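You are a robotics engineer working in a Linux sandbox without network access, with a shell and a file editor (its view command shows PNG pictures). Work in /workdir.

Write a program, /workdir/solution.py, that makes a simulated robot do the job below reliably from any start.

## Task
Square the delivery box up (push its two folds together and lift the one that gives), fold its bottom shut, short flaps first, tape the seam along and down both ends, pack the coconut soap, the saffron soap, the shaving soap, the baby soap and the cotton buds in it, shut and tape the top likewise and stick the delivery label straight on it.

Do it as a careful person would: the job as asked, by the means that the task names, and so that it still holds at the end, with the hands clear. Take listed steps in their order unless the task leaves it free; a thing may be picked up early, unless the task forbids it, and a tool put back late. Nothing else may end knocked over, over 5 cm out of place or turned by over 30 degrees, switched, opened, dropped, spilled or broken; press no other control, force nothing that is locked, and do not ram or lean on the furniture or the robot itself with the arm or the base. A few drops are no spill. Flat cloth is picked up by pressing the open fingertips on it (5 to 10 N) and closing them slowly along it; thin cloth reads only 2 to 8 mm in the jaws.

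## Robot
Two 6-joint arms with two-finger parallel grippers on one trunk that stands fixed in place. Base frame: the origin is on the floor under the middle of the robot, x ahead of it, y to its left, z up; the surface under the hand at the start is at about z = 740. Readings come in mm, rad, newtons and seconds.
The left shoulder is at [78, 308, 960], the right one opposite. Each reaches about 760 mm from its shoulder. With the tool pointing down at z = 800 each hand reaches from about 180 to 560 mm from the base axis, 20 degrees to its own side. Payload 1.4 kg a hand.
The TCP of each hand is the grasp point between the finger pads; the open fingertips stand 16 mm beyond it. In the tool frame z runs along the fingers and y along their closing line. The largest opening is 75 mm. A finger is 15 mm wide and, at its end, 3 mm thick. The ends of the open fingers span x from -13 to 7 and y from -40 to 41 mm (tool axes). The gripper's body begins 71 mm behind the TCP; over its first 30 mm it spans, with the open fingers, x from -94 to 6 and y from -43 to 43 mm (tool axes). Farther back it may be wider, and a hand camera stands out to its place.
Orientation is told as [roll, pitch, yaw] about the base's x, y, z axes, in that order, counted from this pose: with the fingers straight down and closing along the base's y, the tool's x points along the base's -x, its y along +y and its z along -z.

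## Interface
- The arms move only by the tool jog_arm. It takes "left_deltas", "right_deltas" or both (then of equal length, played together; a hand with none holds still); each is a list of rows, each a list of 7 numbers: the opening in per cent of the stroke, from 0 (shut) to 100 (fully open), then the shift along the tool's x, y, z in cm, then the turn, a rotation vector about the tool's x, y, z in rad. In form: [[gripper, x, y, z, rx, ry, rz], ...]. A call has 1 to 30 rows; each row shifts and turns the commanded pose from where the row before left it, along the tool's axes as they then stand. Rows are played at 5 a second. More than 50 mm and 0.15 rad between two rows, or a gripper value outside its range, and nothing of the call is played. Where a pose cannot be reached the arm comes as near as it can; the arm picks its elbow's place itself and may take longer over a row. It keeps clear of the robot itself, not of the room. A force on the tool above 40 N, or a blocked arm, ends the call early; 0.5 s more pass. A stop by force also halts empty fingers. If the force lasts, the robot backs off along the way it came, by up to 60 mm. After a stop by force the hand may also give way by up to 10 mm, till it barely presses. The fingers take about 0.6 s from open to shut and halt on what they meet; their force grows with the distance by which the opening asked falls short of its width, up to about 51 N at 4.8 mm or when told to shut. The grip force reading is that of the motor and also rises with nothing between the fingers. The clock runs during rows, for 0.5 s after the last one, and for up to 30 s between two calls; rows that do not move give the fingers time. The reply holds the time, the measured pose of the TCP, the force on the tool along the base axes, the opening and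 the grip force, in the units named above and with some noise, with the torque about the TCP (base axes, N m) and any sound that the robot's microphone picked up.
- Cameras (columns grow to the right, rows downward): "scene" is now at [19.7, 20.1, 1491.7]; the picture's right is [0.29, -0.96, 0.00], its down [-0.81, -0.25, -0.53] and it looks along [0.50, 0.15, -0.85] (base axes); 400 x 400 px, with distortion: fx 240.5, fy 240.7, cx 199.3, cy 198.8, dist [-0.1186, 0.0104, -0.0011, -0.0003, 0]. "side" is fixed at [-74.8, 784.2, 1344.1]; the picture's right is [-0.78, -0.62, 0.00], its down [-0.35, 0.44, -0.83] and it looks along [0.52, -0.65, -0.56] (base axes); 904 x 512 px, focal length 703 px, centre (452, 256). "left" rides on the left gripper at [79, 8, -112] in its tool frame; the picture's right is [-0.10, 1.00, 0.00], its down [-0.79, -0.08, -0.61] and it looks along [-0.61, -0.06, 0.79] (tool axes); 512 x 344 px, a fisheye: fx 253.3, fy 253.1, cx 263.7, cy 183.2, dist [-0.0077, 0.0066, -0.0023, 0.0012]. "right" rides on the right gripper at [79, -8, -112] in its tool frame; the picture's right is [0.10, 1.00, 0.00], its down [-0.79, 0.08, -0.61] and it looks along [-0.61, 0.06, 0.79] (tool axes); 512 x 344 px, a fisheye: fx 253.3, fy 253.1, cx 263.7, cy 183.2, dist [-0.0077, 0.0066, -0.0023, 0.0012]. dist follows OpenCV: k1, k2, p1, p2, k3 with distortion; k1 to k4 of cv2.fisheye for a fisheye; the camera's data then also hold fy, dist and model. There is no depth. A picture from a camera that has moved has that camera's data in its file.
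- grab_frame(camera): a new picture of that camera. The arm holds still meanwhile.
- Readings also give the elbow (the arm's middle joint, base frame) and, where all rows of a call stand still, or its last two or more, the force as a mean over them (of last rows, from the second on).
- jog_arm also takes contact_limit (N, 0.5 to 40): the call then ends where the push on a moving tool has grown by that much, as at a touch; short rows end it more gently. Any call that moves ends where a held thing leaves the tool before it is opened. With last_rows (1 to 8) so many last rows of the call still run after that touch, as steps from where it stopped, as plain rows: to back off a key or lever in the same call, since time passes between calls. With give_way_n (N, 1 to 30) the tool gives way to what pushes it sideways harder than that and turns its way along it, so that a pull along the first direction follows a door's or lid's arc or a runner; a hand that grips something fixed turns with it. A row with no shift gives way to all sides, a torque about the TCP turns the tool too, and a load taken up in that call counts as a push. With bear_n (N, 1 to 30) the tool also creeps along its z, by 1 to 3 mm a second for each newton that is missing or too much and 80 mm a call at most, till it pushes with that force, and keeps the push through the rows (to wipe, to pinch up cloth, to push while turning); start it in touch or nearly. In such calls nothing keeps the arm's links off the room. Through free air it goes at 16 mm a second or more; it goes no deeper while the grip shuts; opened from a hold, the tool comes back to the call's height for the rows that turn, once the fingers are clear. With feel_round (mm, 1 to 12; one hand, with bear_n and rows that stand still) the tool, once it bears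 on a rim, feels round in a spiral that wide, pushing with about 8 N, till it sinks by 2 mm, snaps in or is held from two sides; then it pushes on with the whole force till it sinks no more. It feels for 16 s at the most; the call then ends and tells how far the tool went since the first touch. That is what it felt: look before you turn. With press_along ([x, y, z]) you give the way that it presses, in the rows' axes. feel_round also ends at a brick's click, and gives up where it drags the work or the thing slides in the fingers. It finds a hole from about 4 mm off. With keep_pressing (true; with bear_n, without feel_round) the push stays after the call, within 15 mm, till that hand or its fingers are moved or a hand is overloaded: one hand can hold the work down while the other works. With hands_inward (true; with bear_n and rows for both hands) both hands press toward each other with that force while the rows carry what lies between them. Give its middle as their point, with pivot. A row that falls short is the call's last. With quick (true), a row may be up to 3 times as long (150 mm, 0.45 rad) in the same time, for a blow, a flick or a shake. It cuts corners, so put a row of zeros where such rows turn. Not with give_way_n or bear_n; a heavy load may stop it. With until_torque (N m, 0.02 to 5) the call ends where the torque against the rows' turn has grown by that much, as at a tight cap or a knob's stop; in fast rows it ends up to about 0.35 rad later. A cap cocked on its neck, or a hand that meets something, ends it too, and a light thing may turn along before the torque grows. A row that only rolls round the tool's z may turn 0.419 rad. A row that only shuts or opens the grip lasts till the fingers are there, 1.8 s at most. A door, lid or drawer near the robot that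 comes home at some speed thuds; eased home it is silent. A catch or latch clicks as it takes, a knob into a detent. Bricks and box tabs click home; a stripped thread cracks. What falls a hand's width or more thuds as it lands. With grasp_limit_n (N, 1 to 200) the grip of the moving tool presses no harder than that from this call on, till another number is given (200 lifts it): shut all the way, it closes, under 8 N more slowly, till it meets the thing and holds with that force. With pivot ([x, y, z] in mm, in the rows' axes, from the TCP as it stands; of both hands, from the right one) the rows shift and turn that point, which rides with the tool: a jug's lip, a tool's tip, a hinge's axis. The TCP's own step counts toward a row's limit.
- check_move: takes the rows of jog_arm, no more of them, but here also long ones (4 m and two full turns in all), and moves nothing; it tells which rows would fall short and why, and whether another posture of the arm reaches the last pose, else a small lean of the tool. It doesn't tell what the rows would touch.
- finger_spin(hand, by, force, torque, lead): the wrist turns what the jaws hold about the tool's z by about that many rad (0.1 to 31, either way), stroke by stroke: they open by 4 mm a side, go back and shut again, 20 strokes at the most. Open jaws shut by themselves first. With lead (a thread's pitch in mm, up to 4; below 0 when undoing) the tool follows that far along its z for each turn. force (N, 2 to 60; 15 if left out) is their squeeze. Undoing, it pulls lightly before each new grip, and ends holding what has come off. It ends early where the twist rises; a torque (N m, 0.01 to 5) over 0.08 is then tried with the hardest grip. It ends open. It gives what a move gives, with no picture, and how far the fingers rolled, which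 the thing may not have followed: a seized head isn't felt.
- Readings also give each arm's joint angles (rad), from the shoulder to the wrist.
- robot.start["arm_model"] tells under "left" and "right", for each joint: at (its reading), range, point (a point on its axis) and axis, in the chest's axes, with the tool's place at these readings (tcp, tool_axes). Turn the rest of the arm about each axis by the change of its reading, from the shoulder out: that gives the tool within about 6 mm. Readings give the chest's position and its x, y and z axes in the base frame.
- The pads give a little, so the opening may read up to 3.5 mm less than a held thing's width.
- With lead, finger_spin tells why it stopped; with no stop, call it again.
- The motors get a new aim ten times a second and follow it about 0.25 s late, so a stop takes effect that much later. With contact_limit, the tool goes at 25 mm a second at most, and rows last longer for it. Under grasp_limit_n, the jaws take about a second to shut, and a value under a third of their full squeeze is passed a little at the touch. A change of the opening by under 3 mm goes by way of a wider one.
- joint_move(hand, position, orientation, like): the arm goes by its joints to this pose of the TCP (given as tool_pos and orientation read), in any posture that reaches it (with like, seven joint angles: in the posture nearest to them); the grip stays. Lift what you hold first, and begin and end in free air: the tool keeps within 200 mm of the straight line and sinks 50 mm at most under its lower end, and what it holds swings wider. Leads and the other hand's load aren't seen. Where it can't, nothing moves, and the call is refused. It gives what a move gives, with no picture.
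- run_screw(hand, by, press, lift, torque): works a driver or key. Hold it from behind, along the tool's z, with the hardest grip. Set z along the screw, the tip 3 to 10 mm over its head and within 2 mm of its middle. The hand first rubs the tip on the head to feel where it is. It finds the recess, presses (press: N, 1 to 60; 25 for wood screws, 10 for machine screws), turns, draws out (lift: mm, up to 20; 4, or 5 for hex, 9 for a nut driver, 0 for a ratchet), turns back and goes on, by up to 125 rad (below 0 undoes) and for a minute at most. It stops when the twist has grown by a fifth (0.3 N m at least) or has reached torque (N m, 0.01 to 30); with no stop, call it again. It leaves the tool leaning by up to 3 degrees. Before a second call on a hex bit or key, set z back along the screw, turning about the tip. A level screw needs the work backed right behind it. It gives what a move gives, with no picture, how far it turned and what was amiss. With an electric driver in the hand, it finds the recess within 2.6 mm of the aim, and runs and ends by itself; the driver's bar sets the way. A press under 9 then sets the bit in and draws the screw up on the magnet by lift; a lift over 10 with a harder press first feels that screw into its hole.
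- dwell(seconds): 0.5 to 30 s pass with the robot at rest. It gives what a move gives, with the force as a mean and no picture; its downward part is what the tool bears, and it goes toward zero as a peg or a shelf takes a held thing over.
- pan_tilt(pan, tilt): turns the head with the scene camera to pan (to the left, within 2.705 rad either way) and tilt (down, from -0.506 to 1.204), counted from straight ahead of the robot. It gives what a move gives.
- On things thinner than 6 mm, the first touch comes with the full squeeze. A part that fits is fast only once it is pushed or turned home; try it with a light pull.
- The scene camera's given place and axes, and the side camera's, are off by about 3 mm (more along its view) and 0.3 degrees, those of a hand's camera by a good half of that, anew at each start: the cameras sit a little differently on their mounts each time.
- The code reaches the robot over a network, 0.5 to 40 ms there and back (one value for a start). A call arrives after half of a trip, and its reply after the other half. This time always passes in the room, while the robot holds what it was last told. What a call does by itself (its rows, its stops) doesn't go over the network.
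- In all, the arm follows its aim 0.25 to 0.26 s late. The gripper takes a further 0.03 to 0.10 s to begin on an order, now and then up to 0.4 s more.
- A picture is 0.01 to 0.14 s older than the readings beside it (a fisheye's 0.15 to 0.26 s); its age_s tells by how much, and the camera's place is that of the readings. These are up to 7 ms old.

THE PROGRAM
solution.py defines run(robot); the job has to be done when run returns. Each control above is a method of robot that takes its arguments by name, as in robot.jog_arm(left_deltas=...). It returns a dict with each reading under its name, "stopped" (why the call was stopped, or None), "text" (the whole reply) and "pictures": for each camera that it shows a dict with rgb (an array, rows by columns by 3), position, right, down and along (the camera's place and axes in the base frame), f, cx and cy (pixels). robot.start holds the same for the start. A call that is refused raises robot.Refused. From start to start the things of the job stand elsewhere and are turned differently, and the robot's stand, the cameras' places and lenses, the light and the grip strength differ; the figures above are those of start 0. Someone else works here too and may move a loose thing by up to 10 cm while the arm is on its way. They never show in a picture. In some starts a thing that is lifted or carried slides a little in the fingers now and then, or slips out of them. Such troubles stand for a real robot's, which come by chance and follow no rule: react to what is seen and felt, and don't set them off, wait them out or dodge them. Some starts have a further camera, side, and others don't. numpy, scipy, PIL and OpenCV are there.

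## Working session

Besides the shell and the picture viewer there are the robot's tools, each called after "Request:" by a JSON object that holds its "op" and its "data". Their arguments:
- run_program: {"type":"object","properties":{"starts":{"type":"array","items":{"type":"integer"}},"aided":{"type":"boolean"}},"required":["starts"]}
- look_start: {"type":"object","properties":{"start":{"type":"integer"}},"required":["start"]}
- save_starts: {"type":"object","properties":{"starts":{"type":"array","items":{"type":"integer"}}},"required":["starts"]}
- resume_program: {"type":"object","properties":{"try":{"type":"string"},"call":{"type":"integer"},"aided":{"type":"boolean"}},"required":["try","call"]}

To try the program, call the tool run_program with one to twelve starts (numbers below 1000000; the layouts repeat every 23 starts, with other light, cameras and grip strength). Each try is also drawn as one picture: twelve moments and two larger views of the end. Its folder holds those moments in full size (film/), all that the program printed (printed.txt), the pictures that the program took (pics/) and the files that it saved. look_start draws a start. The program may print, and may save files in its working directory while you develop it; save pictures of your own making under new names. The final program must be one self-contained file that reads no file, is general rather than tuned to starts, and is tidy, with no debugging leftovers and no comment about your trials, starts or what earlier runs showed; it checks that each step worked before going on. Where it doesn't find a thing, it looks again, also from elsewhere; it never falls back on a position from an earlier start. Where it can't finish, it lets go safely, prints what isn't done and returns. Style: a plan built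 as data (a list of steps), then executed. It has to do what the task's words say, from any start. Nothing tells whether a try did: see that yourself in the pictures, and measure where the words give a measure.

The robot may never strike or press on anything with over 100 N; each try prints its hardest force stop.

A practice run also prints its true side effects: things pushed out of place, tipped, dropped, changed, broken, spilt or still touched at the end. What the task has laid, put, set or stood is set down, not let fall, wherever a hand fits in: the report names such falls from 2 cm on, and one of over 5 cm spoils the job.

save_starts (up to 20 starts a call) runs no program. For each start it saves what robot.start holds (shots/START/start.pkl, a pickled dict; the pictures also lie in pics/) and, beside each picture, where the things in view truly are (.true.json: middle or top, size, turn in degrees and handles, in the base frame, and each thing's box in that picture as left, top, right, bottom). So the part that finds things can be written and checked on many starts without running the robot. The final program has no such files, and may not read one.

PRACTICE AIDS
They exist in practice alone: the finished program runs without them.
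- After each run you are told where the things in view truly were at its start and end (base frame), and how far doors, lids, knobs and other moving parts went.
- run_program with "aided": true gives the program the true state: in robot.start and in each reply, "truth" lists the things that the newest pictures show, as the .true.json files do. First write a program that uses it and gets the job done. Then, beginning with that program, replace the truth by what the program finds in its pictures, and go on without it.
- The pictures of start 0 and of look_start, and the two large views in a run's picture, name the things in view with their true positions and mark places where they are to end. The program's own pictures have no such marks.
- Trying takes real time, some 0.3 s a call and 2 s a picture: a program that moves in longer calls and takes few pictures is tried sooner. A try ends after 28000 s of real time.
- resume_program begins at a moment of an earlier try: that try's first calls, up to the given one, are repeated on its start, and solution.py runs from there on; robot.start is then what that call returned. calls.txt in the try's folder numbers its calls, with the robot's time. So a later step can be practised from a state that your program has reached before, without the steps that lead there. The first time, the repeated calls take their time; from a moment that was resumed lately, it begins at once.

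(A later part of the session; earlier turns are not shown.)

```bash
cd /workdir; cat src/d_rig.py
```

```text
from c_body import *

# ----------------------------------------------------------------------------------------------
# Moving the soft arms
# ----------------------------------------------------------------------------------------------

TIP = vec(0, 0, 16)
STROKE = 75.0
SOFTNESS = 1 / vec(90, 90, 90, 10, 10, 9)
UNREAD_FLEX = vec(0.11, 0.11, 0.11, 0.035, 0.035, 0.035)
FRICTION = vec(0.6, 0.6, 0.6, 0.06, 0.06, 0.06)
MOST_TRIM = vec(9, 9, 9, 3, 3, 2)
TALLEST = 185.0
FIXED = {
    "table": [block(np.eye(4), (0, -1500, 500), (1500, 1500, TABLE))],
    "trunk": [block(np.eye(4), (-75, -440, 790), (173, 440, 868)), block(np.eye(4), (-90, -50, 890), (15, 50, 1560))],
}


class Trouble(Exception):
    """A step did not go as it should."""


class Stopped(Trouble):
    """A move ended early."""


class Aim:
    """Where the tool is truly to be, and the force with which its point `at` is to push there."""

    trim = np.zeros(6)

    def __init__(self, T, push=(0, 0, 0), at=TIP, trim=trim):
        self.pose, self.push, self.at, self.trim = T, np.asarray(push, float), at, trim

    def toward(self, other, s):
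        return Aim(blend(self.pose, other.pose, s), self.push + s * (other.push - self.push),
                   other.at if other.push.any() else self.at, self.trim + s * (other.trim - self.trim))


def tip_at(point, R, push=(0, 0, 0)):
    return Aim(pose(point, R) @ pose(-TIP), push)


def droop(posture):
    """How far the hand's own weight bends the wrist beyond what its motors read."""
    pitch = posture[1] + posture[2] + posture[3] - math.pi / 2
    sideways = math.sin(pitch) * math.sin(posture[4])
    return vec(0, 0, 0, 0.42 * math.tanh(3 * math.cos(pitch)), -0.27 * math.tanh(3 * sideways), 0) * DEG


class Arm:
    """One arm: its errors, its load and what it was last told."""

    def __init__(self, hand, reply):
        self.hand = hand
        self.zeros, self.stand, self.camera_seat = np.zeros(6), np.eye(4), np.eye(4)
        self.weight, self.weight_at, self.carried = 0.0, np.zeros(3), None
        self.read(reply)
        self.command, self.opening, self.aim = self.reading, self.gap, Aim(self.reading)

    def read(self, reply):
        turn = Rotation.from_euler("xyz", reply[self.hand + "_orientation"]).as_matrix()
        self.reading = pose(reply[self.hand + "_tool_pos"], turn @ np.diag([-1.0, 1.0, -1.0]))
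        self.gap = min(STROKE, max(0.0, reply[self.hand + "_finger_gap"]))
        self.angles = joints_from_reading(self.hand, reply[self.hand + "_joint angles"])

    def carry(self, weight=0.0, at=(0, 0, 0), balls=None):
        self.weight, self.weight_at, self.carried = weight, vec(*at), balls

    def body(self, postures, gap=None, bare=False):
        balls = hand_balls(max(self.gap, self.opening) if gap is None else gap, None if bare else self.carried)
        centres, radii = arm_balls(self.hand, postures, balls)
        return apply(self.stand, centres), radii

    def posture_for(self, T):
        posture, margin = inverse(self.hand, inv(self.stand) @ T)
        return posture - droop(posture), margin

    def pose_for(self, posture):
        return self.stand @ forward(self.hand, posture + droop(posture))

    def lag(self):
        return inverse(self.hand, self.command)[0] - inverse(self.hand, self.reading)[0]

    def posture(self):
        return inverse(self.hand, self.reading)[0] + self.zeros - UNREAD_FLEX * self.lag()

    def tool(self):
        return self.pose_for(self.posture())

    def tip(self):
        return apply(self.tool(), TIP)

    def levers(self, posture, at):
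        """Joint torques for each newton along the base axes at a point of the tool."""
        T, points, axes, _ = chain(self.hand, posture)
        return np.cross(axes, apply(T, at) - points) / 1000

    def order(self, aim):
        """The command that brings the tool to the aim."""
        posture, margin = self.posture_for(aim.pose)
        if margin < -0.03:
            raise Trouble(f"the {self.hand} hand cannot reach {aim.pose[:3, 3].round()}")
        torque = aim.trim.copy()
        if aim.push.any():
            torque += self.levers(posture, aim.at) @ aim.push
        if self.weight:
            torque += self.levers(posture, self.weight_at)[:, 2] * self.weight
        told = posture - self.zeros + SOFTNESS * (1 + UNREAD_FLEX) * torque
        return forward(self.hand, np.clip(told, COMMAND_LOW, COMMAND_HIGH))

    def torques(self):
        """What the joints bear beyond the load, from how far they give way."""
        return self.lag() / SOFTNESS - self.levers(self.posture(), self.weight_at)[:, 2] * self.weight

    def push(self, at=TIP, along=None):
        """The likeliest force with which the tool pushes, mainly along a direction where one is known."""
        spread = 900 * np.eye(3) if along is None else 900 * np.outer(along, along) + 0.5 * np.eye(3)
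        levers = self.levers(self.posture(), at)
        return spread @ levers.T @ np.linalg.solve(levers @ spread @ levers.T + np.diag(FRICTION ** 2), self.torques())

    def trimmed(self, aim):
        """The aim, with the torques added that now hold the tool off its course."""
        trim, pressing = self.torques(), aim if aim.push.any() else self.aim
        if pressing.push.any():
            along = unit(pressing.push)
            trim = trim - self.levers(self.posture(), pressing.at) @ along * (self.push(pressing.at, along) @ along)
        return Aim(aim.pose, aim.push, aim.at, trim / max(1, np.abs(trim / MOST_TRIM).max()))


COMMAND_LOW = np.maximum(JOINT_LOW + 0.004, vec(-9, -9, 0.3, -9, -9, -9))
COMMAND_HIGH = JOINT_HIGH - 0.004


class Rig:
    """The robot, with moves that keep clear of the known things."""

    def __init__(self, robot):
        self.robot = robot
        self.arms = {hand: Arm(hand, robot.start) for hand in SIDE}
        self.things = dict(FIXED)
        self.ground = None
        self.random = np.random.default_rng(0)

    def call(self, control, **arguments):
        reply = getattr(self.robot, control)(**arguments)
        if "t" in reply:
            for arm in self.arms.values():
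                arm.read(reply)
        return reply

    def wait(self, seconds):
        self.call("dwell", seconds=seconds)

    def play(self, tracks, **options):
        """Plays, for each hand, a list of (aim, command) pairs, one to a row."""
        count = max(len(track) for track in tracks.values())
        for first in range(0, count, 30):
            rows = {}
            for hand, track in tracks.items():
                arm, rows[hand + "_deltas"] = self.arms[hand], []
                for index in range(first, min(count, first + 30)):
                    arm.aim, command = track[min(index, len(track) - 1)]
                    change, arm.command = inv(arm.command) @ command, command
                    row = np.r_[100 * arm.opening / STROKE, change[:3, 3] / 10, rotvec(change)]
                    rows[hand + "_deltas"].append(row.tolist())
            reply = self.call("jog_arm", **rows, **options)
            if reply["stopped"] or "out of reach" in reply["text"]:
                for hand in tracks:
                    arm = self.arms[hand]
                    arm.command = arm.reading
                    arm.aim = Aim(arm.tool())
                raise Stopped(reply["stopped"] or "a hand could not go all the way")

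    def follow(self, step=10.0, turn=0.1, **ways):
        """Both hands go straight from aim to aim, in step with each other."""
        ways = {hand: [a if isinstance(a, Aim) else Aim(a) for a in (way if isinstance(way, list) else [way])]
                for hand, way in ways.items()}
        tracks = {hand: [(self.arms[hand].aim, self.arms[hand].command)] for hand in ways}
        for index in range(max(len(way) for way in ways.values())):
            legs = {hand: (tracks[hand][-1][0], way[min(index, len(way) - 1)]) for hand, way in ways.items()}
            rows = 1.0
            for hand, (start, end) in legs.items():
                far, wide = apart(start.pose, end.pose)
                told_far, told_wide = apart(tracks[hand][-1][1], self.arms[hand].order(end))
                rows = max(rows, far / step, wide / turn, told_far / max(step, 15), told_wide / 0.12)
            rows = math.ceil(rows - 0.05)
            for row in range(1, rows + 1):
                self._add_row(tracks, {hand: start.toward(end, row / rows) for hand, (start, end) in legs.items()})
        self.play({hand: track[1:] for hand, track in tracks.items()})

    def feel(self, step=6.0, **aims):
        """One short move that makes up for whatever held the hands back before it."""
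        aims = {hand: aim if isinstance(aim, Aim) else Aim(aim) for hand, aim in aims.items()}
        self.follow(step, **{hand: self.arms[hand].trimmed(aim) for hand, aim in aims.items()})

    def arrive(self, step=8.0, within=1.2, **aims):
        """Goes straight to the aims, and makes up for the joints' friction till the fingertips are there."""
        self.follow(step, **aims)
        for _ in range(2):
            if any(np.linalg.norm(self.arms[hand].tip() - apply(self.arms[hand].aim.pose, TIP)) > within for hand in aims):
                self.feel(**aims)

    def _add_row(self, tracks, aims):
        orders = {hand: (tracks[hand][-1][1], self.arms[hand].order(aim)) for hand, aim in aims.items()}
        parts = int(max((vec(*apart(*pair)) / (48, 0.145)).max() for pair in orders.values())) + 1
        for hand, (before, after) in orders.items():
            tracks[hand] += [(aims[hand], blend(before, after, (part + 1) / parts)) for part in range(parts)]

    def open_to(self, **gaps):
        """Sets the openings that the fingers take on during the next move."""
        for hand, gap in gaps.items():
            self.arms[hand].opening = gap

    def grip(self, limit=None, **gaps):
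        self.open_to(**gaps)
        options = {} if limit is None else {"grasp_limit_n": limit}
        self.play({hand: [(self.arms[hand].aim, self.arms[hand].command)] for hand in gaps}, **options)

    def blocks(self, without=()):
        return [b for name, blocks in self.things.items() if name not in without for b in blocks]

    def clutter(self, points):
        """Distance to the things that are not the job's; till the bench is mapped, they may stand anywhere."""
        return self.ground.clutter(points) if self.ground else points[..., 2] - (TABLE + TALLEST)

    def other(self, hand):
        return self.arms["left" if hand == "right" else "right"]

    def room(self, hand, postures, blocks, beside=None, gap=None, touched=()):
        """Clearance of each ball in each posture; the fingers alone may meet the touched blocks."""
        centres, radii = self.arms[hand].body(postures, gap)
        room = np.minimum(block_distance(blocks, centres), self.clutter(centres))
        if touched:
            rest = slice(2 * len(FINGER_BALLS), None)
            room[:, rest] = np.minimum(room[:, rest], block_distance(touched, centres[:, rest]) + 10)
        if beside is not None:
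            distances = cdist(centres.reshape(-1, 3), beside[0].reshape(-1, 3)) - beside[1]
            room = np.minimum(room, distances.min(1).reshape(room.shape) - 10)
        return room - radii

    def ease(self, hand, poses, blocks, gap=None, beside=None, floor=-np.inf, touched=()):
        """How comfortably the poses are reached: the least of clearance (mm) and joint margin (0.01 rad)."""
        solved = []
        for T in poses:
            solved.append(self.arms[hand].posture_for(T.pose if isinstance(T, Aim) else T))
            if 100 * solved[-1][1] <= floor:
                return 100 * solved[-1][1]
        postures, margins = zip(*solved)
        return min(100 * min(margins), self.room(hand, np.array(postures), blocks, beside, gap, touched).min())

    def route(self, hand, goal, beside, margin=18.0):
        """Postures that lead to the goal clear of everything."""
        arm, blocks = self.arms[hand], self.blocks()
        ends = np.array([arm.posture_for(arm.aim.pose)[0], goal])
        end_room, end_centres = self.room(hand, ends, blocks, beside), arm.body(ends)[0]

        def free(a, b):
            postures = np.linspace(a, b, int(np.abs((b - a) * JOINT_SWEEP).sum() / 14) + 2)
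            for some in (postures[2::5], postures):
                if len(some):
                    gone = np.linalg.norm(arm.body(some)[0][:, None] - end_centres, axis=-1)
                    needed = np.minimum(margin, (end_room - 3 + 0.12 * gone).min(1))
                    if wrist_radius(some).min() < 70 or (self.room(hand, some, blocks, beside) < needed).any():
                        return False
            return True

        path = self._search(*ends, free)
        if path is None:
            raise Trouble(f"no free way for the {hand} arm")
        for _ in range(25 if len(path) > 2 else 0):
            first, last = sorted(self.random.uniform(0, len(path) - 1, 2))
            a, b = (path[int(s)] + s % 1 * (path[int(s) + 1] - path[int(s)]) for s in (first, last))
            if int(first) < int(last) and free(a, b):
                path = path[:int(first) + 1] + [a, b] + path[int(last) + 1:]
        return path

    def _search(self, start, goal, free):
        """Grows a tree of postures from either end till the two join."""
        if free(start, goal):
            return [start, goal]
        trees = [[[start]], [[goal]]]
        for attempt in range(1500):
            tree, facing = trees[attempt % 2], trees[1 - attempt % 2]
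            spread = vec(0.4, 0.5, 0.5, 0.6, 0.5, 0.6) * self.random.uniform(0.2, 1 + attempt / 300)
            target = start + self.random.uniform() * (goal - start) + spread * self.random.normal(size=6)
            target = np.clip(target, COMMAND_LOW + 0.12, COMMAND_HIGH - 0.12)
            branch = min(tree, key=lambda path: np.linalg.norm((path[-1] - target) * JOINT_SWEEP))
            far = np.linalg.norm((branch[-1] - target) * JOINT_SWEEP)
            target = branch[-1] + (target - branch[-1]) * min(1, self.random.uniform(40, 250) / far)
            if free(branch[-1], target):
                tree.append(branch + [target])
                nearest = min(facing, key=lambda path: np.linalg.norm((path[-1] - target) * JOINT_SWEEP))
                if free(target, nearest[-1]):
                    return (tree[-1] + nearest[::-1])[::1 - 2 * (attempt % 2)]
        return None

    def travel(self, step=40.0, **goals):
        """Takes the hands to their goals through free air, both at once where their ways are apart."""
        standing = {hand: arm.posture() for hand, arm in self.arms.items()}
        paths = {}
        for hand, goal in goals.items():
            arm, other = self.arms[hand], self.other(hand)
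            posture, margin = arm.posture_for(goal.pose if isinstance(goal, Aim) else goal)
            if margin < -0.03:
                raise Trouble(f"the {hand} hand cannot reach its goal")
            paths[hand] = self._paced(arm, self.route(hand, posture, other.body(standing[other.hand])), step)
            standing[hand] = posture
        groups = [[hand] for hand in paths]
        if len(paths) == 2:
            rows = np.arange(max(len(path) for path in paths.values()))
            (a, ra), (b, rb) = (self.arms[h].body(p[np.minimum(rows, len(p) - 1)]) for h, p in paths.items())
            if min((cdist(p, q) - ra[:, None] - rb).min() for p, q in zip(a, b)) > 50:
                groups = [list(paths)]
        for group in groups:
            self.follow(48, 0.145, **{hand: [self.arms[hand].pose_for(q) for q in paths[hand]] for hand in group})

    @staticmethod
    def _paced(arm, path, step):
        """One posture for each row along the path, with a gentle start and end."""
        fine = np.vstack([np.linspace(a, b, 12, endpoint=False) for a, b in zip(path, path[1:])] + [path[-1]])
        poses = [arm.pose_for(q) for q in fine]
        costs = [max(vec(*apart(a, b)) / (step, 0.12 * step / 40)) for a, b in zip(poses, poses[1:])]
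        costs = np.r_[0, np.cumsum(np.maximum(costs, np.abs(np.diff(fine, axis=0)).max(1) / 0.2))]
        speeds = np.r_[0.5, np.ones(math.ceil(max(0, costs[-1] - 1.4))), 0.6, 0.3]
        marks = np.cumsum(speeds) / speeds.sum() * costs[-1]
        return np.column_stack([np.interp(marks, costs, joint) for joint in fine.T])


JOINT_SWEEP = vec(450, 450, 400, 250, 180, 100)


def best_choice(score, low, high, seeds=(), tries=400, enough=np.inf):
    """The values between low and high that score best: a random search that narrows round the leaders."""
    random, low, high = np.random.default_rng(0), vec(*low), vec(*high)
    leaders = []
    for attempt in range(tries):
        if attempt < len(seeds):
            values = np.clip(seeds[attempt], low, high)
        elif attempt < tries // 4:
            values = random.uniform(low, high)
        else:
            left = 1 - attempt / tries
            parent = leaders[int(random.uniform() * left * len(leaders))][1]
            spread = (high - low) * (0.03 + 0.25 * left) * random.uniform(0.2, 1)
            values = np.clip(parent + spread * random.normal(size=len(low)) * (random.uniform(size=len(low)) < 0.6), low, high)
        floor = leaders[-1][0] if len(leaders) == 8 else -np.inf
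        leaders = sorted(leaders + [(score(values, floor), values)], key=lambda leader: -leader[0])[:8]
        if leaders[0][0] >= enough:
            break
    return leaders[0]
```

```bash
cd /workdir; cat src/g_job.py src/k_label.py
```

```text
from f_things import *

# ----------------------------------------------------------------------------------------------
# Keeping track of the scene
# ----------------------------------------------------------------------------------------------

PARKED = {hand: pose((230, 520 * s, 1030), aimed(0.9 * s, 0.5)) for hand, s in SIDE.items()}
HEAD_TURNS = ((0.25, 1.05), (0.0, 0.95), (0.55, 0.95), (-0.35, 0.95))
CORNERS = np.array([(a, b, c) for a in (-1, 1) for b in (-1, 1) for c in (-1, 1)], float)
SURE = 0.55


def corners(blocks):
    return np.vstack([apply(T, CORNERS * half) for T, half in blocks])


class Box:
    """The delivery box: its middle's pose, the angle in its folds, and how far each flap is folded."""

    def __init__(self, T, corner, flaps=None):
        self.corner, self.flaps = corner, flaps or dict.fromkeys(FLAPS, 0.0)
        self.parts = carton(T, corner, self.flaps)
        lift = Z * (TABLE - corners(self.parts.values())[:, 2].min())
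        self.pose = shifted(T, lift)
        self.parts = {name: (shifted(middle, lift), half) for name, (middle, half) in self.parts.items()}
        self.blocks = list(self.parts.values())
        self.upper_end = round(T[2, 2])

    def changed(self, motion=HERE, corner=None, flaps=()):
        return Box(motion @ self.pose, self.corner if corner is None else corner, {**self.flaps, **dict(flaps)})

    def frame(self, toward=0.0):
        """A level frame at the middle, its x along the seam (of a lying box, along its axis) and near that heading."""
        yaw = heading(self.pose[:3, 0 if self.upper_end else 2])
        return pose(self.pose[:3, 3], rot(Z, toward + wrap(yaw - toward, math.pi)))

    def flap_at(self, hinge):
        frames = wall_frames(self.corner)
        return max(WALLS, key=lambda wall: (self.pose @ frames[wall])[:3, 1] @ hinge[:3, 0]), self.upper_end


def viewpoint(hand, target, azimuth, elevation, distance, roll):
    """The tool pose whose camera shows the target above the fingers."""
    away = level(azimuth * DEG) * math.cos(elevation * DEG) + Z * math.sin(elevation * DEG)
    camera = pose(target + away * distance, tool_axes(-away, -Z) @ rot(Z, roll * DEG) @ rot(X, -16 * DEG))
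    return camera @ inv(CAMERA_MOUNT[hand])


class Job(Rig):
    """The robot with what it knows of the scene."""

    def __init__(self, robot):
        super().__init__(robot)
        self.kinds, self.places, self.bench_colours = dict(KINDS), {}, {}
        self.box = None
        self.stations, self.packed, self.held = {}, {}, {}
        self.spare_map, self.gun_home, self.rips = None, None, 0

    def call(self, control, **arguments):
        reply = super().call(control, **arguments)
        self.rips += sum(line.count("rip") for line in reply["text"].splitlines() if line.startswith("heard"))
        return reply

    def spare(self, points):
        """How far the points lie outside the part of the bench that the work needs."""
        index = np.moveaxis(points - FLOOR[0, 0], -1, 0)[:2] / CELL
        return ndimage.map_coordinates(self.spare_map, index, order=1, mode="nearest")

    def above(self, hand, T, distance, way=None):
        """A pose so far back along the fingers, or the given way, or as near to that as the arm reaches."""
        way = -T[:3, 2] if way is None else way
        inward = unit((arm_base(hand) - T[:3, 3]) * (1, 1, 0))
        poses = [shifted(T, distance * (way + pull * inward)) for pull in (0, 0.15, -0.15, 0.3, -0.3, 0.5)]
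        return max(poses, key=lambda T: min(0.04, self.arms[hand].posture_for(T)[1]))

    def eased(self, hand, T):
        """The pose, with the fingers swung away from the shoulder as far as the wrist needs it."""
        across = unit(np.cross(T[:3, 3] - arm_base(hand), Z))
        poses = [turn_about(T[:3, 3], across, swing * DEG) @ T for swing in range(0, 31, 3)]
        return max(poses, key=lambda T: min(0.1, self.arms[hand].posture_for(T)[1]))

    def look(self, *cameras):
        if set(cameras) & set(SIDE):
            self.wait(0.8)
        views = []
        for camera in cameras:
            picture = self.call("grab_frame", camera=camera)["pictures"][camera]
            views.append(Sight(picture, self, camera, self.bench_colours.get(camera)))
            self.bench_colours.setdefault(camera, views[-1].bench)
        return views

    def put(self, name, T):
        self.places[name], self.things[name] = T, placed(T, self.kinds[name].solid)

    def put_box(self, box):
        self.box, self.things["box"] = box, box.blocks
        for name, T in self.packed.items():
            self.things[name] = placed(box.pose @ T, self.kinds[name].solid)

    def beside(self, hand):
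        other = self.other(hand)
        return other.body(other.posture())

    def view_of(self, hand, target, azimuths, elevations, distances):
        """A comfortable pose from which the hand's camera has a free view of the target."""
        blocks, beside = self.blocks(), self.beside(hand)

        def score(values, floor):
            T = viewpoint(hand, target, *values)
            return min(30, self.ease(hand, [T], blocks, STROKE, beside, floor)) - abs(values[3]) / 30

        low, high = np.transpose([azimuths, elevations, distances, (-110, 110)])
        ease, values = best_choice(score, low, high, [(low + high) / 2], tries=250, enough=28)
        if ease < 5:
            raise Trouble(f"the {hand} camera has no place to look from")
        return viewpoint(hand, target, *values)

    def watch_box(self, *hands):
        """Draws the hands back to either side of the box, and returns the head's and their views of it."""
        target = self.box.pose[:3, 3] + Z * 10
        self.travel(**{hand: self.view_of(hand, target, sorted(SIDE[hand] * vec(65, 135)), (32, 56), (370, 450))
                       for hand in hands or SIDE})
        return self.look("scene", *(hands or SIDE))

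    def see_box(self, views=None, loose=(), rigid=False):
        """Brings the box's pose, its corner and the loose flaps up to date; returns how far it was off."""
        views, box, screens = views or self.watch_box(), self.box, self.blocks(["box"])

        def shaped(values):
            motion = pose((*values[:2], 0)) @ turn_about(box.pose[:3, 3], Z, values[2])
            return box.changed(motion, max(FLAT, values[3]), zip(loose, values[4:]))

        def shape(values):
            return shaped(values).blocks

        def fitted(values):
            values, share = settle(views, shape, values, spread, "card", screens, (9, 5, 3, 2))
            for index, flap in [*enumerate(loose, 4)] * 2:
                others = [part for name, part in shaped(values).parts.items() if name != flap]
                trials = [np.r_[values[:index], fold * DEG, values[index + 1:]] for fold in range(-9, 90, 3)]
                values = max(trials, key=lambda trial: rim_share(views, shaped(trial).parts[flap], others)
                             - 0.12 * math.tanh(3 * abs(trial[index] - expected[index])))
            if loose:
                values, share = settle(views, shape, values, spread, "card", screens, (5, 2))
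            return (share + contrast(views, shape(values), "card", screens)[0]) / 2, values

        expected = np.r_[0, 0, 0, box.corner, [box.flaps[flap] for flap in loose]]
        spread = np.r_[15, 15, 0.2, 1e-4 if rigid else 0.2, np.full(len(loose), 0.01)]
        score, values = fitted(expected)
        for within, yaws, skews in ((36, 12, 12), (132, 48, 36)):
            if score < 0.7:
                seeds = [np.r_[0, 0, yaw * DEG, box.corner + skew * DEG, expected[4:]] for yaw in range(-yaws, yaws + 1, 12)
                         for skew in ([0] if rigid else range(-skews, 13, 12))]
                found = fitted(search(views, shape, seeds, "card", screens, within, 12)[1])
                score, values = max((score, values), found, key=lambda result: result[0])
        self.note("box", score, values)
        if score < SURE:
            raise Trouble("the box does not look as it should")
        self.put_box(shaped(values))
        return np.linalg.norm(values[:3] * (1, 1, 100))

    def note(self, *words):
        pass

    def free_bench(self, name):
        """Where on the bench a thing may be: beside the other known things, and not far from the box."""
        others = self.blocks([name, "table"])
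        return ((self.ground.inside(FLOOR) > 0) & (block_distance(others, FLOOR + 25 * Z) > 0)
                & (np.abs(FLOOR[..., 1] - self.box.pose[1, 3]) < 560))

    def locate(self, name, views, kinds=None):
        """Finds a thing in the views; where they leave doubt, looks again from elsewhere."""
        screens, where = self.blocks([name]), self.free_bench(name)
        middle = self.box.pose[:3, 3] * (1, 1, 0) + Z * (TABLE + 25)
        spots = [middle + (x, y, 0) for y in (250, -230, 0) for x in (120, -80)]
        for attempt in range(2 * len(spots) + 1):
            results = [(*kind.find(views, screens, where), kind) for kind in kinds or [self.kinds[name]]]
            T, score, kind = max(results, key=lambda result: result[1])
            self.note(name, score, T)
            if score > SURE + 0.05 and len(nearest_views(views, apply(T, kind.patch), screens)) > 1:
                self.kinds[name] = kind
                return self.put(name, T)
            target = apply(T, kind.patch) if attempt % 2 == 0 and score > 0.3 else spots[attempt // 2 % len(spots)]
            hand = "left" if target[1] > 0 else "right"
            bearing = heading(arm_base(hand) - target) / DEG
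            try:
                self.travel(**{hand: self.view_of(hand, target, (bearing - 100, bearing + 100), (50, 88), (260, 400))})
                views = views + self.look(hand)
            except Trouble:
                continue
        raise Trouble(f"the {name} is nowhere to be seen")


def varied_views(job, hand, target, count):
    """Poses that show the target, as unlike in posture as can be."""
    arm, blocks, beside, pool = job.arms[hand], job.blocks(), job.beside(hand), []
    for _ in range(8000):
        T = viewpoint(hand, target, *job.random.uniform((0, 40, 290, -180), (360, 88, 420, 180)))
        if len(pool) < 25 * count and job.ease(hand, [T], blocks, STROKE, beside, 15) > 15 and T[2, 3] > TABLE + 130:
            pool.append(arm.posture_for(T)[0])
    if len(pool) < count:
        raise Trouble(f"the {hand} camera has no place to look from")
    pool = np.array(pool)
    chosen = [pool[np.abs(pool - pool.mean(0)).sum(1).argmin()]]
    while len(chosen) < count:
        chosen.append(pool[cdist(pool, chosen).min(1).argmax()])
    return [arm.pose_for(posture) for posture in sorted(chosen, key=lambda posture: posture[5])]


def find_flat_box(job):
    for pan, tilt in HEAD_TURNS:
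        job.call("pan_tilt", pan=pan, tilt=tilt)
        views = job.look("scene")
        T, score = KINDS["box"].find(views, count=3)
        if score > SURE:
            job.put_box(Box(T @ LYING, FLAT))
            return views
    raise Trouble("the flat box is nowhere to be seen")


def map_bench(job, views):
    job.ground = Ground(views)
    job.things["room"] = job.ground.beyond
    if "board" not in job.things:
        T, score = KINDS["board"].find(views[:1], job.box.blocks, job.free_bench("board"), 2)
        if score > SURE:
            job.put("board", T)
    job.ground.map_clutter(views, job.blocks(["table", "trunk", "room"]))


def survey(job):
    """Finds the box, learns each arm's errors from views of it, and finds the other things."""
    job.travel(**PARKED)
    views = find_flat_box(job)
    map_bench(job, views)
    for hand, arm in job.arms.items():
        own = []
        for T in varied_views(job, hand, job.box.pose[:3, 3], 8):
            job.travel(**{hand: T})
            own += job.look(hand)
        job.travel(**{hand: PARKED[hand]})
        if job.see_box(job.look("scene"), rigid=True) > 4:
            raise Trouble("the box moved while it was looked at")
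        share = calibrate(arm, own, job.box.blocks)
        arm.aim = Aim(arm.tool())
        job.note(hand, share, arm.zeros / DEG)
        if share < SURE:
            raise Trouble(f"the {hand} camera's views do not agree")
        views += own
    for name in ("feeder", "gun", *GOODS):
        job.locate(name, views)
    job.gun_home = job.places["gun"]
    map_bench(job, views)
from j_tape import *

# ----------------------------------------------------------------------------------------------
# The label
# ----------------------------------------------------------------------------------------------


def label_approach(job):
    """The hand, and its pose in the label's frame, that best takes the corner which overhangs the feeder."""
    L, options = job.places["feeder"] @ LABEL_ON_FEEDER, []
    blocks, feeder = job.blocks(["feeder", "box", *GOODS]), placed(job.places["feeder"], FEEDER)
    blocks += Box(job.stations["taping"], SQUARE, dict.fromkeys(FLAPS, SQUARE)).blocks
    for hand, s in SIDE.items():
        def approach(values):
            R = aimed(-s * values[0] * DEG, values[1] * DEG, -s * math.copysign(SQUARE, values[2]))
            return pose((-39, 28 * s, 0), R) @ pose((0, 0, -4))

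        def score(values, floor):
            T = L @ approach(values)
            ease = min(job.ease(hand, [T, T @ pose((0, 0, -40))], blocks, 20), 2 * job.ease(hand, [T], feeder, 0))
            return min(8, ease) - abs(values[0] - 70) / 15 - abs(values[1] - 45) / 10

        ease, values = best_choice(score, (40, 28, -1), (110, 65, 1), [(70, 45, 1), (70, 38, 1)], 200, 7.5)
        options.append((ease, hand, approach(values)))
        job.note("label", hand, ease, values)
    return max(options, key=lambda option: option[0])[1:]


def take_label(job):
    if job.held:
        return
    job.travel(**PARKED)
    kind, screens = job.kinds["feeder"], job.blocks(["feeder"])
    views = job.look("scene")
    seen, score = kind.refine(views, job.places["feeder"], screens)
    if score < SURE:
        job.locate("feeder", views)
    hand, approach = label_approach(job)
    arm, upper = job.arms[hand], np.sign(approach[2, 1])

    def jaws(gap):
        return job.places["feeder"] @ LABEL_ON_FEEDER @ approach @ pose((0, upper * gap / 2, 0))

    aside = -25 * unit(jaws(0)[:3, 2] * (1, 1, 0))
    job.open_to(**{hand: STROKE})
    job.travel(**{hand: job.above(hand, jaws(0), 80)})
    seen, score = kind.refine(job.look(hand), job.places["feeder"], screens, (12, 6, 3))
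    job.note("label seen", score, apart(seen, job.places["feeder"]))
    if score < SURE:
        raise Trouble("the label does not show on the feeder")
    job.put("feeder", seen)
    job.open_to(**{hand: 36})
    job.follow(**{hand: [shifted(jaws(36), aside + 25 * Z), shifted(jaws(36), aside)]})
    job.arrive(6, **{hand: jaws(36)})
    for gap in (20, 10, 0):
        job.open_to(**{hand: gap})
        job.follow(4, **{hand: jaws(gap)})
    job.follow(4, **{hand: shifted(jaws(0), 30 * Z)})
    job.follow(7, **{hand: shifted(jaws(0), 100 * Z)})
    job.note("label gap", arm.gap)
    normal = upper * approach[:3, 1]
    into_jaws = turn_about(approach[:3, 3] + 4 * approach[:3, 2], unit(np.cross(normal, Z)), math.acos(normal[2]))
    hold(job, hand, "label", into_jaws @ approach, 0, np.zeros(3))
    job.things["feeder"] = placed(seen, FEEDER)


def label_place(job):
    """The middle of the front top flap, with the label's length along the seam."""
    F = job.box.frame()
    return F @ pose((0, -36 * np.sign(job.box.pose[:3, 1] @ F[:3, 1]), LID))


def stick_label(job):
    """Lays the label's free edge on the box, presses it on with the other hand and lets go of the rest."""
    take_label(job)
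    hand = next(iter(job.held))
    helper, s = job.other(hand).hand, SIDE[hand]

    def laid(tilt, height=0.0):
        return shifted(label_place(job) @ turn_about(-29 * s * Y, X, s * tilt * DEG) @ job.held[hand][1], height * Z)

    def pressing(values, x, y, height=0.0, force=0.0):
        D = label_place(job)
        spot = apply(D, (x, s * y, height + 7 * math.sin(values[1] * DEG)))
        return tip_at(spot, D[:3, :3] @ aimed(s * values[0] * DEG, values[1] * DEG), -force * Z)

    job.see_box(job.watch_box(helper), rigid=True)
    job.travel(**{hand: laid(20, 35)})
    target = label_place(job)[:3, 3] + 40 * Z
    job.travel(**{helper: job.view_of(helper, target, sorted(-s * vec(70, 150)), (40, 70), (220, 290))})
    views = job.look("scene", helper)
    job.see_box(views, rigid=True)
    grasp = see_hold(job, hand, views)
    if contrast(views, placed(job.arms[hand].tool() @ inv(grasp), LABEL), "white")[0] < 0.4:
        del job.held[hand]
        raise Trouble("the label is not between the fingers")
    job.arms[hand].carry()
    blocks = job.blocks(["box"])
    tilt = max(range(10, 31, 2), key=lambda tilt: min(6, job.ease(hand, [laid(tilt)], blocks, 12)) - tilt / 10)
    beside = job.arms[hand].body(job.arms[hand].posture_for(laid(tilt))[0], 12)
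    ease, values = best_choice(lambda values, floor: job.ease(helper, [pressing(values, 8, -18), pressing(values, 8, -18, 30)],
                                                              blocks, 45, beside, floor), (75, 10), (105, 50), tries=60, enough=25)
    job.note("label tilt", tilt, ease, values)
    job.open_to(**{helper: 45})
    job.arrive(**{hand: laid(tilt, 8)})
    job.travel(**{helper: pressing(values, 8, -18, 35)})
    job.arrive(3, 0.8, **{hand: laid(tilt, 3)})
    job.feel(3, **{hand: laid(tilt, -1)})
    job.follow(5, **{helper: [pressing(values, 8, -18), pressing(values, 8, -18, 0, 12)]})
    job.wait(1)
    free = shifted(laid(tilt), 5 * Z)
    away = -unit(free[:3, 2] * (1, 1, 0))
    job.open_to(**{hand: 12})
    job.follow(**{hand: free})
    del job.held[hand]
    job.follow(4, **{hand: shifted(free, 40 * away)})
    job.follow(**{hand: shifted(free, 60 * away + 50 * Z)})
    for x, y, last in ((-16, 18, (8, -18)), (16, 18, (-16, 18)), (-16, -10, (16, 18))):
        job.follow(6, **{helper: [pressing(values, *last), pressing(values, *last, 18), pressing(values, x, y, 18),
                                  pressing(values, x, y), pressing(values, x, y, 0, 10)]})
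    job.follow(**{helper: [pressing(values, x, y), pressing(values, x, y, 40)]})


def check_label(job):
    views = job.watch_box()
    job.see_box(views, rigid=True)
    D = label_place(job)
    kind = Kind("white", placed(pose((0, 0, D[2, 3] - TABLE)), LABEL), range(0, 180, 10))
    T, score = kind.find(views, where=block_distance(job.box.blocks, FLOOR + 5 * Z) < 10)
    skew = wrap(heading(T[:3, 0]) - heading(D[:3, 0]), math.pi) / DEG
    job.note("label", score, skew, (T - D)[:2, 3])
    if score < SURE or abs(skew) > 8:
        raise Trouble("the label does not show straight on the box")
```

```bash
cd /workdir; cat src/h_box.py
```

```text
from g_job import *

# ----------------------------------------------------------------------------------------------
# Squaring, moving and turning the box
# ----------------------------------------------------------------------------------------------

SQUARE = 90 * DEG
# The angle in the folds, the front wall's slope (both in degrees), the squeeze, and the height above the bench.
OPENING = ((10, 0, 21, 0), (20, 0, 19, 0), (30, 2, 14, 0), (45, 7, 9, 0), (60, 15, 7, 0), (75, 25, 5, 0),
           (90, 35, 4, 0), (105, 45, 4, 0), (120, 56, 4, 0), (138, 69, 6, 0))
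LAYING_DOWN = ((130, 60, 3, 11), (122, 45, 2, 11), (115, 30, 1.5, 9), (108, 16, 1, 5), (100, 5, 1, 3), (95, 0, 0.5, 3),
               (90, 0, 0, 3))
USUAL_HOLD = (10, 25, 71, 58, -1, 56, 48, -1)


def both(ways):
    """Turns a list of aims by hand into a list of aims for each hand."""
    return {hand: [way[hand] for way in ways] for hand in ways[0]}


def at_folds(F, pitch, corner, slope, squeeze=0.0, lift=0.0, out=0.0):
    """Aims that put the shut fingertips at the two folds of the box, which lies round the x axis of F."""
    left = LENGTH * vec(0, math.cos(slope * DEG), math.sin(slope * DEG))
    right = WIDTH * vec(0, -math.cos((corner - slope) * DEG), math.sin((corner - slope) * DEG))
    foot = vec(0, -(left + right)[1] / 2, TABLE - F[2, 3] + 2.5 + lift + 7 * math.sin(pitch))
    aims = {}
    for (hand, s), fold in zip(SIDE.items(), (left, right)):
        tilt = np.interp(fold[2] + corner / 3, (30, 150), (15, 45)) * DEG
        R = rot(X, -s * tilt) @ aimed(0, max(pitch, np.interp(fold[2], (100, 200), (0, 0.2))))
        aims[hand] = tip_at(apply(F, foot + fold + s * out * Y), F[:3, :3] @ R, F[:3, :3] @ unit(right - left) * s * squeeze)
    return aims


def squaring_pitch(job, F):
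    """The least forward lean of the hands with which they reach the folds all the way."""
    for pitch in np.arange(0, 31, 5) * DEG:
        ways = [at_folds(F, pitch, *stage) for stage in (OPENING[0], OPENING[-1], LAYING_DOWN[-1])]
        if all(job.arms[hand].posture_for(aim.pose)[1] > 0.15 for way in ways for hand, aim in way.items()):
            break
    return pitch


def slide_flat_box(job, goal):
    """Presses on the flat box with both hands and slides it to the goal."""
    def pressing(values, F, height=0.0, force=0.0):
        return {hand: tip_at(apply(F, (x, y * s, TABLE - F[2, 3] + 13 + height)), F[:3, :3] @ aimed(0, lean * DEG), -force * Z)
                for (hand, s), (x, y, lean) in zip(SIDE.items(), np.reshape(values, (2, 3)))}

    def score(values, floor):
        ways = both([pressing(values, F, 25) for F in (start, goal)])
        return min(job.ease(hand, aims, job.blocks(["box"]), 40, floor=floor) for hand, aims in ways.items())

    for _ in range(4):
        start = job.box.frame()
        goal = pose((*goal[:2, 3], start[2, 3]), goal[:3, :3])
        if max(vec(*apart(start, goal)) / (8, 3 * DEG)) < 1:
            return
        values = best_choice(score, (-45, 85, 0) * 2, (45, 140, 40) * 2, [(0, 115, 10) * 2], 200, 20)[1]
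        job.open_to(left=40, right=40)
        job.travel(**pressing(values, start, 25))
        job.follow(6, **both([pressing(values, start), pressing(values, start, 0, 6)]))
        job.follow(8, 0.04, **both([pressing(values, blend(start, goal, s), 0, 6) for s in (0.25, 0.5, 0.75, 1)]))
        job.feel(**pressing(values, goal, 0, 6))
        job.follow(**both([pressing(values, goal), pressing(values, goal, 30)]))
        job.put_box(job.box.changed(goal @ inv(start)))
        job.see_box(rigid=True)
    raise Trouble("the flat box does not slide")


def square_up(job, goal):
    """Pushes the two folds together, bends them well past square so that they stay, and lays the tube down."""
    F = job.box.frame()
    pitch, corner = squaring_pitch(job, F), job.box.corner / DEG if job.box.corner > 5 * DEG else 1.5

    def aims(*stage, out=0.0):
        found = at_folds(F, pitch, *stage, out=out)
        return {hand: Aim(shifted(aim.pose, Z * errors[hand]), aim.push) for hand, aim in found.items()}

    def held_apart():
        """How much farther apart the fingertips are than they should be."""
        tips, wanted = zip(*((arm.tip(), apply(arm.aim.pose, TIP)) for arm in job.arms.values()))
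        return math.dist(*tips) - math.dist(*wanted)

    errors = dict.fromkeys(SIDE, 0.0)
    job.open_to(left=0, right=0)
    job.travel(**aims(corner, 0, 0, 25, out=11))
    if corner < 10:
        touching = {hand: Aim(shifted(aim.pose, Z * (TABLE + 7 * math.sin(pitch) - apply(aim.pose, TIP)[2])), -5 * Z)
                    for hand, aim in aims(corner, 0, out=11).items()}
        job.follow(5, **touching)
        errors = {hand: np.clip((job.arms[hand].tip() - apply(aim.pose, TIP))[2], -4, 4) for hand, aim in touching.items()}
        job.note("bench", errors)
    job.arrive(**aims(corner, 0, out=11))
    job.follow(4, **both([aims(corner, 0), aims(corner, 0, 9 if corner < 30 else 3)]))
    for angle, slope, squeeze, lift in [stage for stage in OPENING[:-1] if stage[0] > corner]:
        for more in (0, 3, 6, 9, 12):
            job.follow(8, 0.04, **aims(angle, slope, min(25, squeeze + more), lift))
            job.note("opened", angle, held_apart(), job.arms["left"].push(), job.arms["right"].push())
            if held_apart() < 6:
                break
        if not -30 < held_apart() < 14:
            raise Trouble("the folds did not give")
    job.follow(8, 0.04, **aims(*OPENING[-1]))
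    job.wait(20)
    job.follow(8, 0.04, **aims(*OPENING[-1][:3], 12))
    F = flat_pose(*goal[:2, 3], heading(goal[:3, 0]), F[2, 3])
    pitch = squaring_pitch(job, F)
    job.follow(8, 0.04, **aims(*OPENING[-1][:3], 12))
    job.follow(8, 0.04, **both([aims(*stage) for stage in LAYING_DOWN] + [aims(90, 0, 0, 12, out=25)]))
    job.put_box(Box(F @ LYING, SQUARE))


def at_walls(values, T, half_width, squeeze=0.0):
    """Aims for the open fingertips on a box's sides; values are the spot (x, z) and each hand's pitch, tilt and roll."""
    aims = {}
    for (hand, s), (pitch, tilt, roll) in zip(SIDE.items(), (values[2:5], values[5:])):
        R = rot(Y, -pitch * DEG) @ rot(X, -s * tilt * DEG) @ aimed(0, 0, math.copysign(SQUARE, roll))
        spot = vec(values[0], s * (half_width + 7 * math.cos(tilt * DEG)), values[1])
        aims[hand] = tip_at(apply(T, spot), T[:3, :3] @ R, -s * squeeze * T[:3, 1])
    return aims


def tip_forward(job, goal):
    """Holds the box between both hands and rolls it a quarter turn away from the robot, onto the goal."""
    box, blocks = job.box, job.blocks(["box"])
    F = box.frame()
    spots = apply(inv(F), corners(box.blocks))
    start, half = F @ pose((spots.min(0) + spots.max(0)) / 2), np.ptp(spots, axis=0) / 2
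    wall = min((LENGTH / 2, WIDTH / 2), key=lambda inner: abs(inner - half[1])) + CARD
    end = flat_pose(*goal[:2, 3], wrap(heading(goal[:3, 0]), SQUARE)) @ pose(R=rot(Y, SQUARE))

    def midway(share, lift=0.0):
        T = blend(start, end, share)
        return shifted(T, Z * (TABLE + lift - corners([(T, half)])[:, 2].min()))

    def holding(values, T, out=0.0, squeeze=0.0):
        return at_walls(values, T, wall + out, squeeze)

    def score(values, floor):
        worst = 25
        for T, out in stages:
            for hand, aim in holding(values, T, out).items():
                if worst > floor:
                    worst = min(worst, job.ease(hand, [aim], blocks, STROKE, None, floor, [(T, half)]))
        return worst - np.hypot(*values[:2]) / 10

    stages = [(midway(0, 8), 20), (midway(1, 8), 20), (midway(0), 0), (midway(1), 0), (midway(0.5, 12), 0)]
    ease, values = best_choice(score, (-25, -25) + (-20, 35, -1) * 2, (25, 25) + (110, 70, 1) * 2,
                               [USUAL_HOLD] + [(0, 0, 55, 55, a, 55, 55, b) for a in (-1, 1) for b in (-1, 1)], 700, 20)
    job.note("tip", ease, values)
    if ease < 0:
        raise Trouble("the hands have no room to turn the box")
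    job.open_to(left=STROKE, right=STROKE)
    job.travel(**holding(values, midway(0, 5), 20))
    job.follow(6, **both([holding(values, midway(0)), holding(values, midway(0), 0, 6)]))
    job.follow(12, **both([holding(values, midway(share, 12), 0, 6) for share in np.linspace(0, 1, 13)]))
    job.follow(6, **both([holding(values, midway(1), 0, 6), holding(values, midway(1)), holding(values, midway(1, 5), 20)]))
    job.put_box(box.changed(midway(1) @ inv(start)))


def hinge(F, side):
    """The crease of an upper flap, its x inward; the short flaps are the even sides."""
    inner, wall = (WIDTH, "front") if side % 2 else (LENGTH, "right")
    return F @ pose(R=rot(Z, side * SQUARE)) @ pose((-(inner + CARD) / 2, 0, HALF_HEIGHT[wall]))


def pinching(along, lean, roll, fold=0.0):
    """The tool's pose on a flap's rim, counted from the flap's hinge."""
    return pose(R=rot(Y, fold)) @ pose((0, along, 58), rot(X, lean * DEG) @ aimed(0, 0, math.copysign(SQUARE, roll)))


def best_pinch(job, hand, side, frames, beside=None):
    """The easiest pinch on the flap at that side for taking the box through the frames."""
    blocks, fold = job.blocks(["box"]), job.box.flaps[job.box.flap_at(hinge(frames[0], side))]

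    def score(values, floor):
        poses = [hinge(F, side) @ pinching(*values, fold) for F in frames]
        poses += [poses[0] @ pose((0, 0, -40)), poses[-1] @ pose((0, 0, -40))]
        return min(30, job.ease(hand, poses, blocks, 40, beside, floor)) - abs(values[0]) / 10 - 10 * abs(fold)

    ease, values = best_choice(score, (-25, -60, -1), (25, 60, 1), [(0, 0, -1), (0, 0, 1)], 70, 28)
    return ease, hinge(HERE, side) @ pinching(*values, fold)


def pinch(job, **poses):
    """Shuts the fingers on the flaps at these poses."""
    job.open_to(**dict.fromkeys(poses, 40))
    job.travel(**{hand: T @ pose((0, 0, -42)) for hand, T in poses.items()})
    job.arrive(**poses)
    job.grip(**dict.fromkeys(poses, 0))
    if not all(1.0 < job.arms[hand].gap < 6 for hand in poses):
        raise Trouble("the fingers missed the flap")


def unpinch(job, *hands):
    job.grip(**dict.fromkeys(hands, 30))
    job.follow(**{hand: job.arms[hand].aim.pose @ pose((0, 0, -42)) for hand in hands})


def swing_box(job, goal, front_toward=None):
    """Takes the standing box by a long flap and brings its seam onto the goal's x axis."""
    box, start, options = job.box, job.box.frame(), []
    for half_turns in (0, 1):
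        end = flat_pose(*goal[:2, 3], heading(goal[:3, 0]) + half_turns * math.pi, start[2, 3])
        front = -(end @ inv(start) @ box.pose)[:3, 1]
        if apart(start, end)[1] < 135 * DEG and (front_toward is None or front @ front_toward > 0):
            frames = [start, blend(start, end, 0.5), end]
            options += [(*best_pinch(job, hand, side, frames, job.beside(hand)), hand, end) for hand in SIDE for side in (1, 3)]
    ease, grasp, hand, end = max(options, key=lambda option: option[0])
    job.note("swing", [round(option[0]) for option in options], hand)
    if ease < 0:
        raise Trouble("no hand reaches a flap to turn the box by")
    pinch(job, **{hand: start @ grasp})
    lift = 3 if job.packed else 14
    job.follow(12, 0.07, **{hand: [shifted(blend(start, end, s), Z * lift) @ grasp for s in np.linspace(0, 1, 10)]})
    job.arrive(**{hand: end @ grasp})
    job.put_box(box.changed(end @ inv(start)))
    unpinch(job, hand)


def true_up(job):
    """Takes the standing tube by two facing flaps and shifts them till its corners are square."""
    box = job.box
    true = box.changed(corner=SQUARE + (SQUARE - box.corner) / 4)
    F = box.frame()
    sides = sorted(range(4), key=lambda side: -hinge(F, side)[1, 3])[::3]
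    starts, ends = {}, {}
    for hand, side in zip(SIDE, sides):
        wall = box.flap_at(hinge(F, side))[0]
        ends[hand] = F @ best_pinch(job, hand, side, [F])[1]
        starts[hand] = box.parts[wall][0] @ inv(box.changed(corner=SQUARE).parts[wall][0]) @ ends[hand]
        ends[hand] = true.parts[wall][0] @ inv(box.parts[wall][0]) @ starts[hand]
    pinch(job, **starts)
    job.follow(4, 0.03, **ends)
    job.arrive(**ends)
    job.wait(2)
    job.put_box(box.changed(corner=SQUARE))
    unpinch(job, *SIDE)


def bring_box(job, goal, front_toward=None):
    """Sees to it that the standing box is square and on the goal."""
    for _ in range(6):
        F = job.box.frame(heading(goal[:3, 0]))
        if np.linalg.norm((F - goal)[:2, 3]) > 15 or apart(F, goal)[1] > 6 * DEG:
            swing_box(job, goal, front_toward)
        elif abs(job.box.corner - SQUARE) > 4 * DEG and max(job.box.flaps.values()) < 20 * DEG:
            true_up(job)
        else:
            return F
        see_flaps(job)
    raise Trouble("the box does not stand as it should")


# ----------------------------------------------------------------------------------------------
# Folding the flaps
# ----------------------------------------------------------------------------------------------

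SHORT, LONG = (0, 2), (1, 3)
SHUT_FINGERS = hand_balls(0)[:2 * len(FINGER_BALLS)]


def see_flaps(job):
    """Looks at the box; returns the upper flaps' folds in degrees, the short flaps' and the long flaps'."""
    end = job.box.upper_end
    job.see_box(loose=[(wall, end) for wall in WALLS if job.box.flaps[wall, end] < SQUARE])
    return [vec(*(job.box.flaps[wall, end] for wall in pair)) / DEG for pair in (WALLS[1::2], WALLS[::2])]


def facing_hinges(F, sides):
    return dict(zip(SIDE, sorted((hinge(F, side) for side in sides), key=lambda H: -H[1, 3])))


def flap_normal(H, fold):
    return H[:3, :3] @ rot(Y, fold * DEG) @ X


def on_flap(H, fold, force=0.0):
    """The aim that lays the open fingertips on the outside of a flap at that fold."""
    R = H[:3, :3] @ aimed(0, np.interp(fold, (0, 90, 141), (60, 45, 36)) * DEG)
    normal, along = flap_normal(H, fold), flap_normal(H, fold - 90)
    balls = (SHUT_FINGERS[:, :3] - TIP) @ R.T
    depth = (balls @ normal + SHUT_FINGERS[:, 3])[balls @ along + 52 < FLAP + 3].max()
    return tip_at(H[:3, 3] + along * 52 - normal * (depth + CARD / 2), R, normal * force)


def fold_pair(job, F, sides, deepest, hardest, seconds, rest):
    """Folds two facing flaps at once, so that the pushes cancel, and holds them till their creases set."""
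    hinges = facing_hinges(F, sides)
    job.open_to(left=50, right=50)
    job.travel(**{hand: on_flap(H, -22) for hand, H in hinges.items()})
    lying = {hand: job.box.flaps[job.box.flap_at(H)] / DEG for hand, H in hinges.items()}
    forces = dict.fromkeys(SIDE, 0.0)
    for fold in np.linspace(0, deepest, round(deepest / 13) + 1):
        job.follow(6, **{hand: on_flap(H, fold, forces[hand]) for hand, H in hinges.items()})
        for hand, H in hinges.items():
            forces[hand] = np.clip(job.arms[hand].push() @ flap_normal(H, fold), 3 * (fold > lying[hand] - 6), hardest)
        job.note("fold", fold, forces)
    short = max((apply(job.arms[hand].aim.pose, TIP) - job.arms[hand].tip()) @ flap_normal(H, deepest)
                for hand, H in hinges.items())
    job.note("short by", short)
    job.wait(seconds)
    job.follow(8, **{hand: [on_flap(H, fold) for fold in np.linspace(deepest - 25, 25, 4)] for hand, H in hinges.items()})
    job.put_box(job.box.changed(flaps={job.box.flap_at(H): rest * DEG for H in hinges.values()}))


def trap_short_flaps(job, F):
    """Presses both short flaps down with one hand while the other folds a long flap over them."""
    blocks, options = job.blocks(["box"]), []

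    def folding(H, end, values, fold):
        return H @ pinching(88 * end, -end * values[0], values[1], fold * DEG)

    def pressing(H, values, height, force=0.0):
        spot = (WIDTH + CARD - values[3], 0, height + 7 * math.sin(values[2] * DEG) - 2)
        return tip_at(apply(H, spot), H[:3, :3] @ aimed(math.pi, values[2] * DEG), -force * Z)

    def score(values, floor):
        worst = job.ease(helper.hand, [pressing(H, values, 0), pressing(H, values, 30)], blocks, STROKE, floor=floor)
        if worst <= floor:
            return worst
        facing = [block(H, (WIDTH + 1, -100, -100), (WIDTH + 6, 100, FLAP)), block(H, (0, -103, -100), (WIDTH, 103, -2))]
        worst = min(worst, 15 + job.ease(helper.hand, [pressing(H, values, 0)], facing[:1], STROKE))
        beside = helper.body(helper.posture_for(pressing(H, values, 0).pose)[0], STROKE)
        poses = [folding(H, end, values, fold) for fold in (0, 35, 70)]
        return min(worst, job.ease(hand, poses, blocks, 30, beside, floor, facing))

    for hand in SIDE:
        for H in (hinge(F, side) for side in LONG):
            helper, end = job.other(hand), np.sign(H[:3, 1] @ (arm_base(hand) - F[:3, 3]))
            options.append((*best_choice(score, (30, -1, 10, 35), (90, 1, 35, 62), tries=150), hand, helper.hand, H, end))
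    ease, values, hand, helper, H, end = max(options, key=lambda option: option[0])
    job.note("trap", [round(option[0]) for option in options], values)
    if ease < 0:
        raise Trouble("the hands have no room to hold the short flaps down")
    job.open_to(**{helper: STROKE})
    job.travel(**{helper: pressing(H, values, 35)})
    job.follow(6, **{helper: pressing(H, values, -4, 8)})
    pinch(job, **{hand: folding(H, end, values, job.box.flaps[job.box.flap_at(H)] / DEG)})
    for fold in range(10, 71, 10):
        job.feel(**{hand: folding(H, end, values, fold)})
    job.wait(12)
    job.follow(**{hand: [folding(H, end, values, fold) for fold in (60, 50, 40)]})
    trapped = {job.box.flap_at(hinge(F, side)): 85 * DEG for side in SHORT}
    job.put_box(job.box.changed(flaps={job.box.flap_at(H): 38 * DEG, **trapped}))
    job.grip(**{hand: 20})
    job.follow(**{hand: job.arms[hand].aim.pose @ pose((0, 0, -45)), helper: pressing(H, values, 35)})
```

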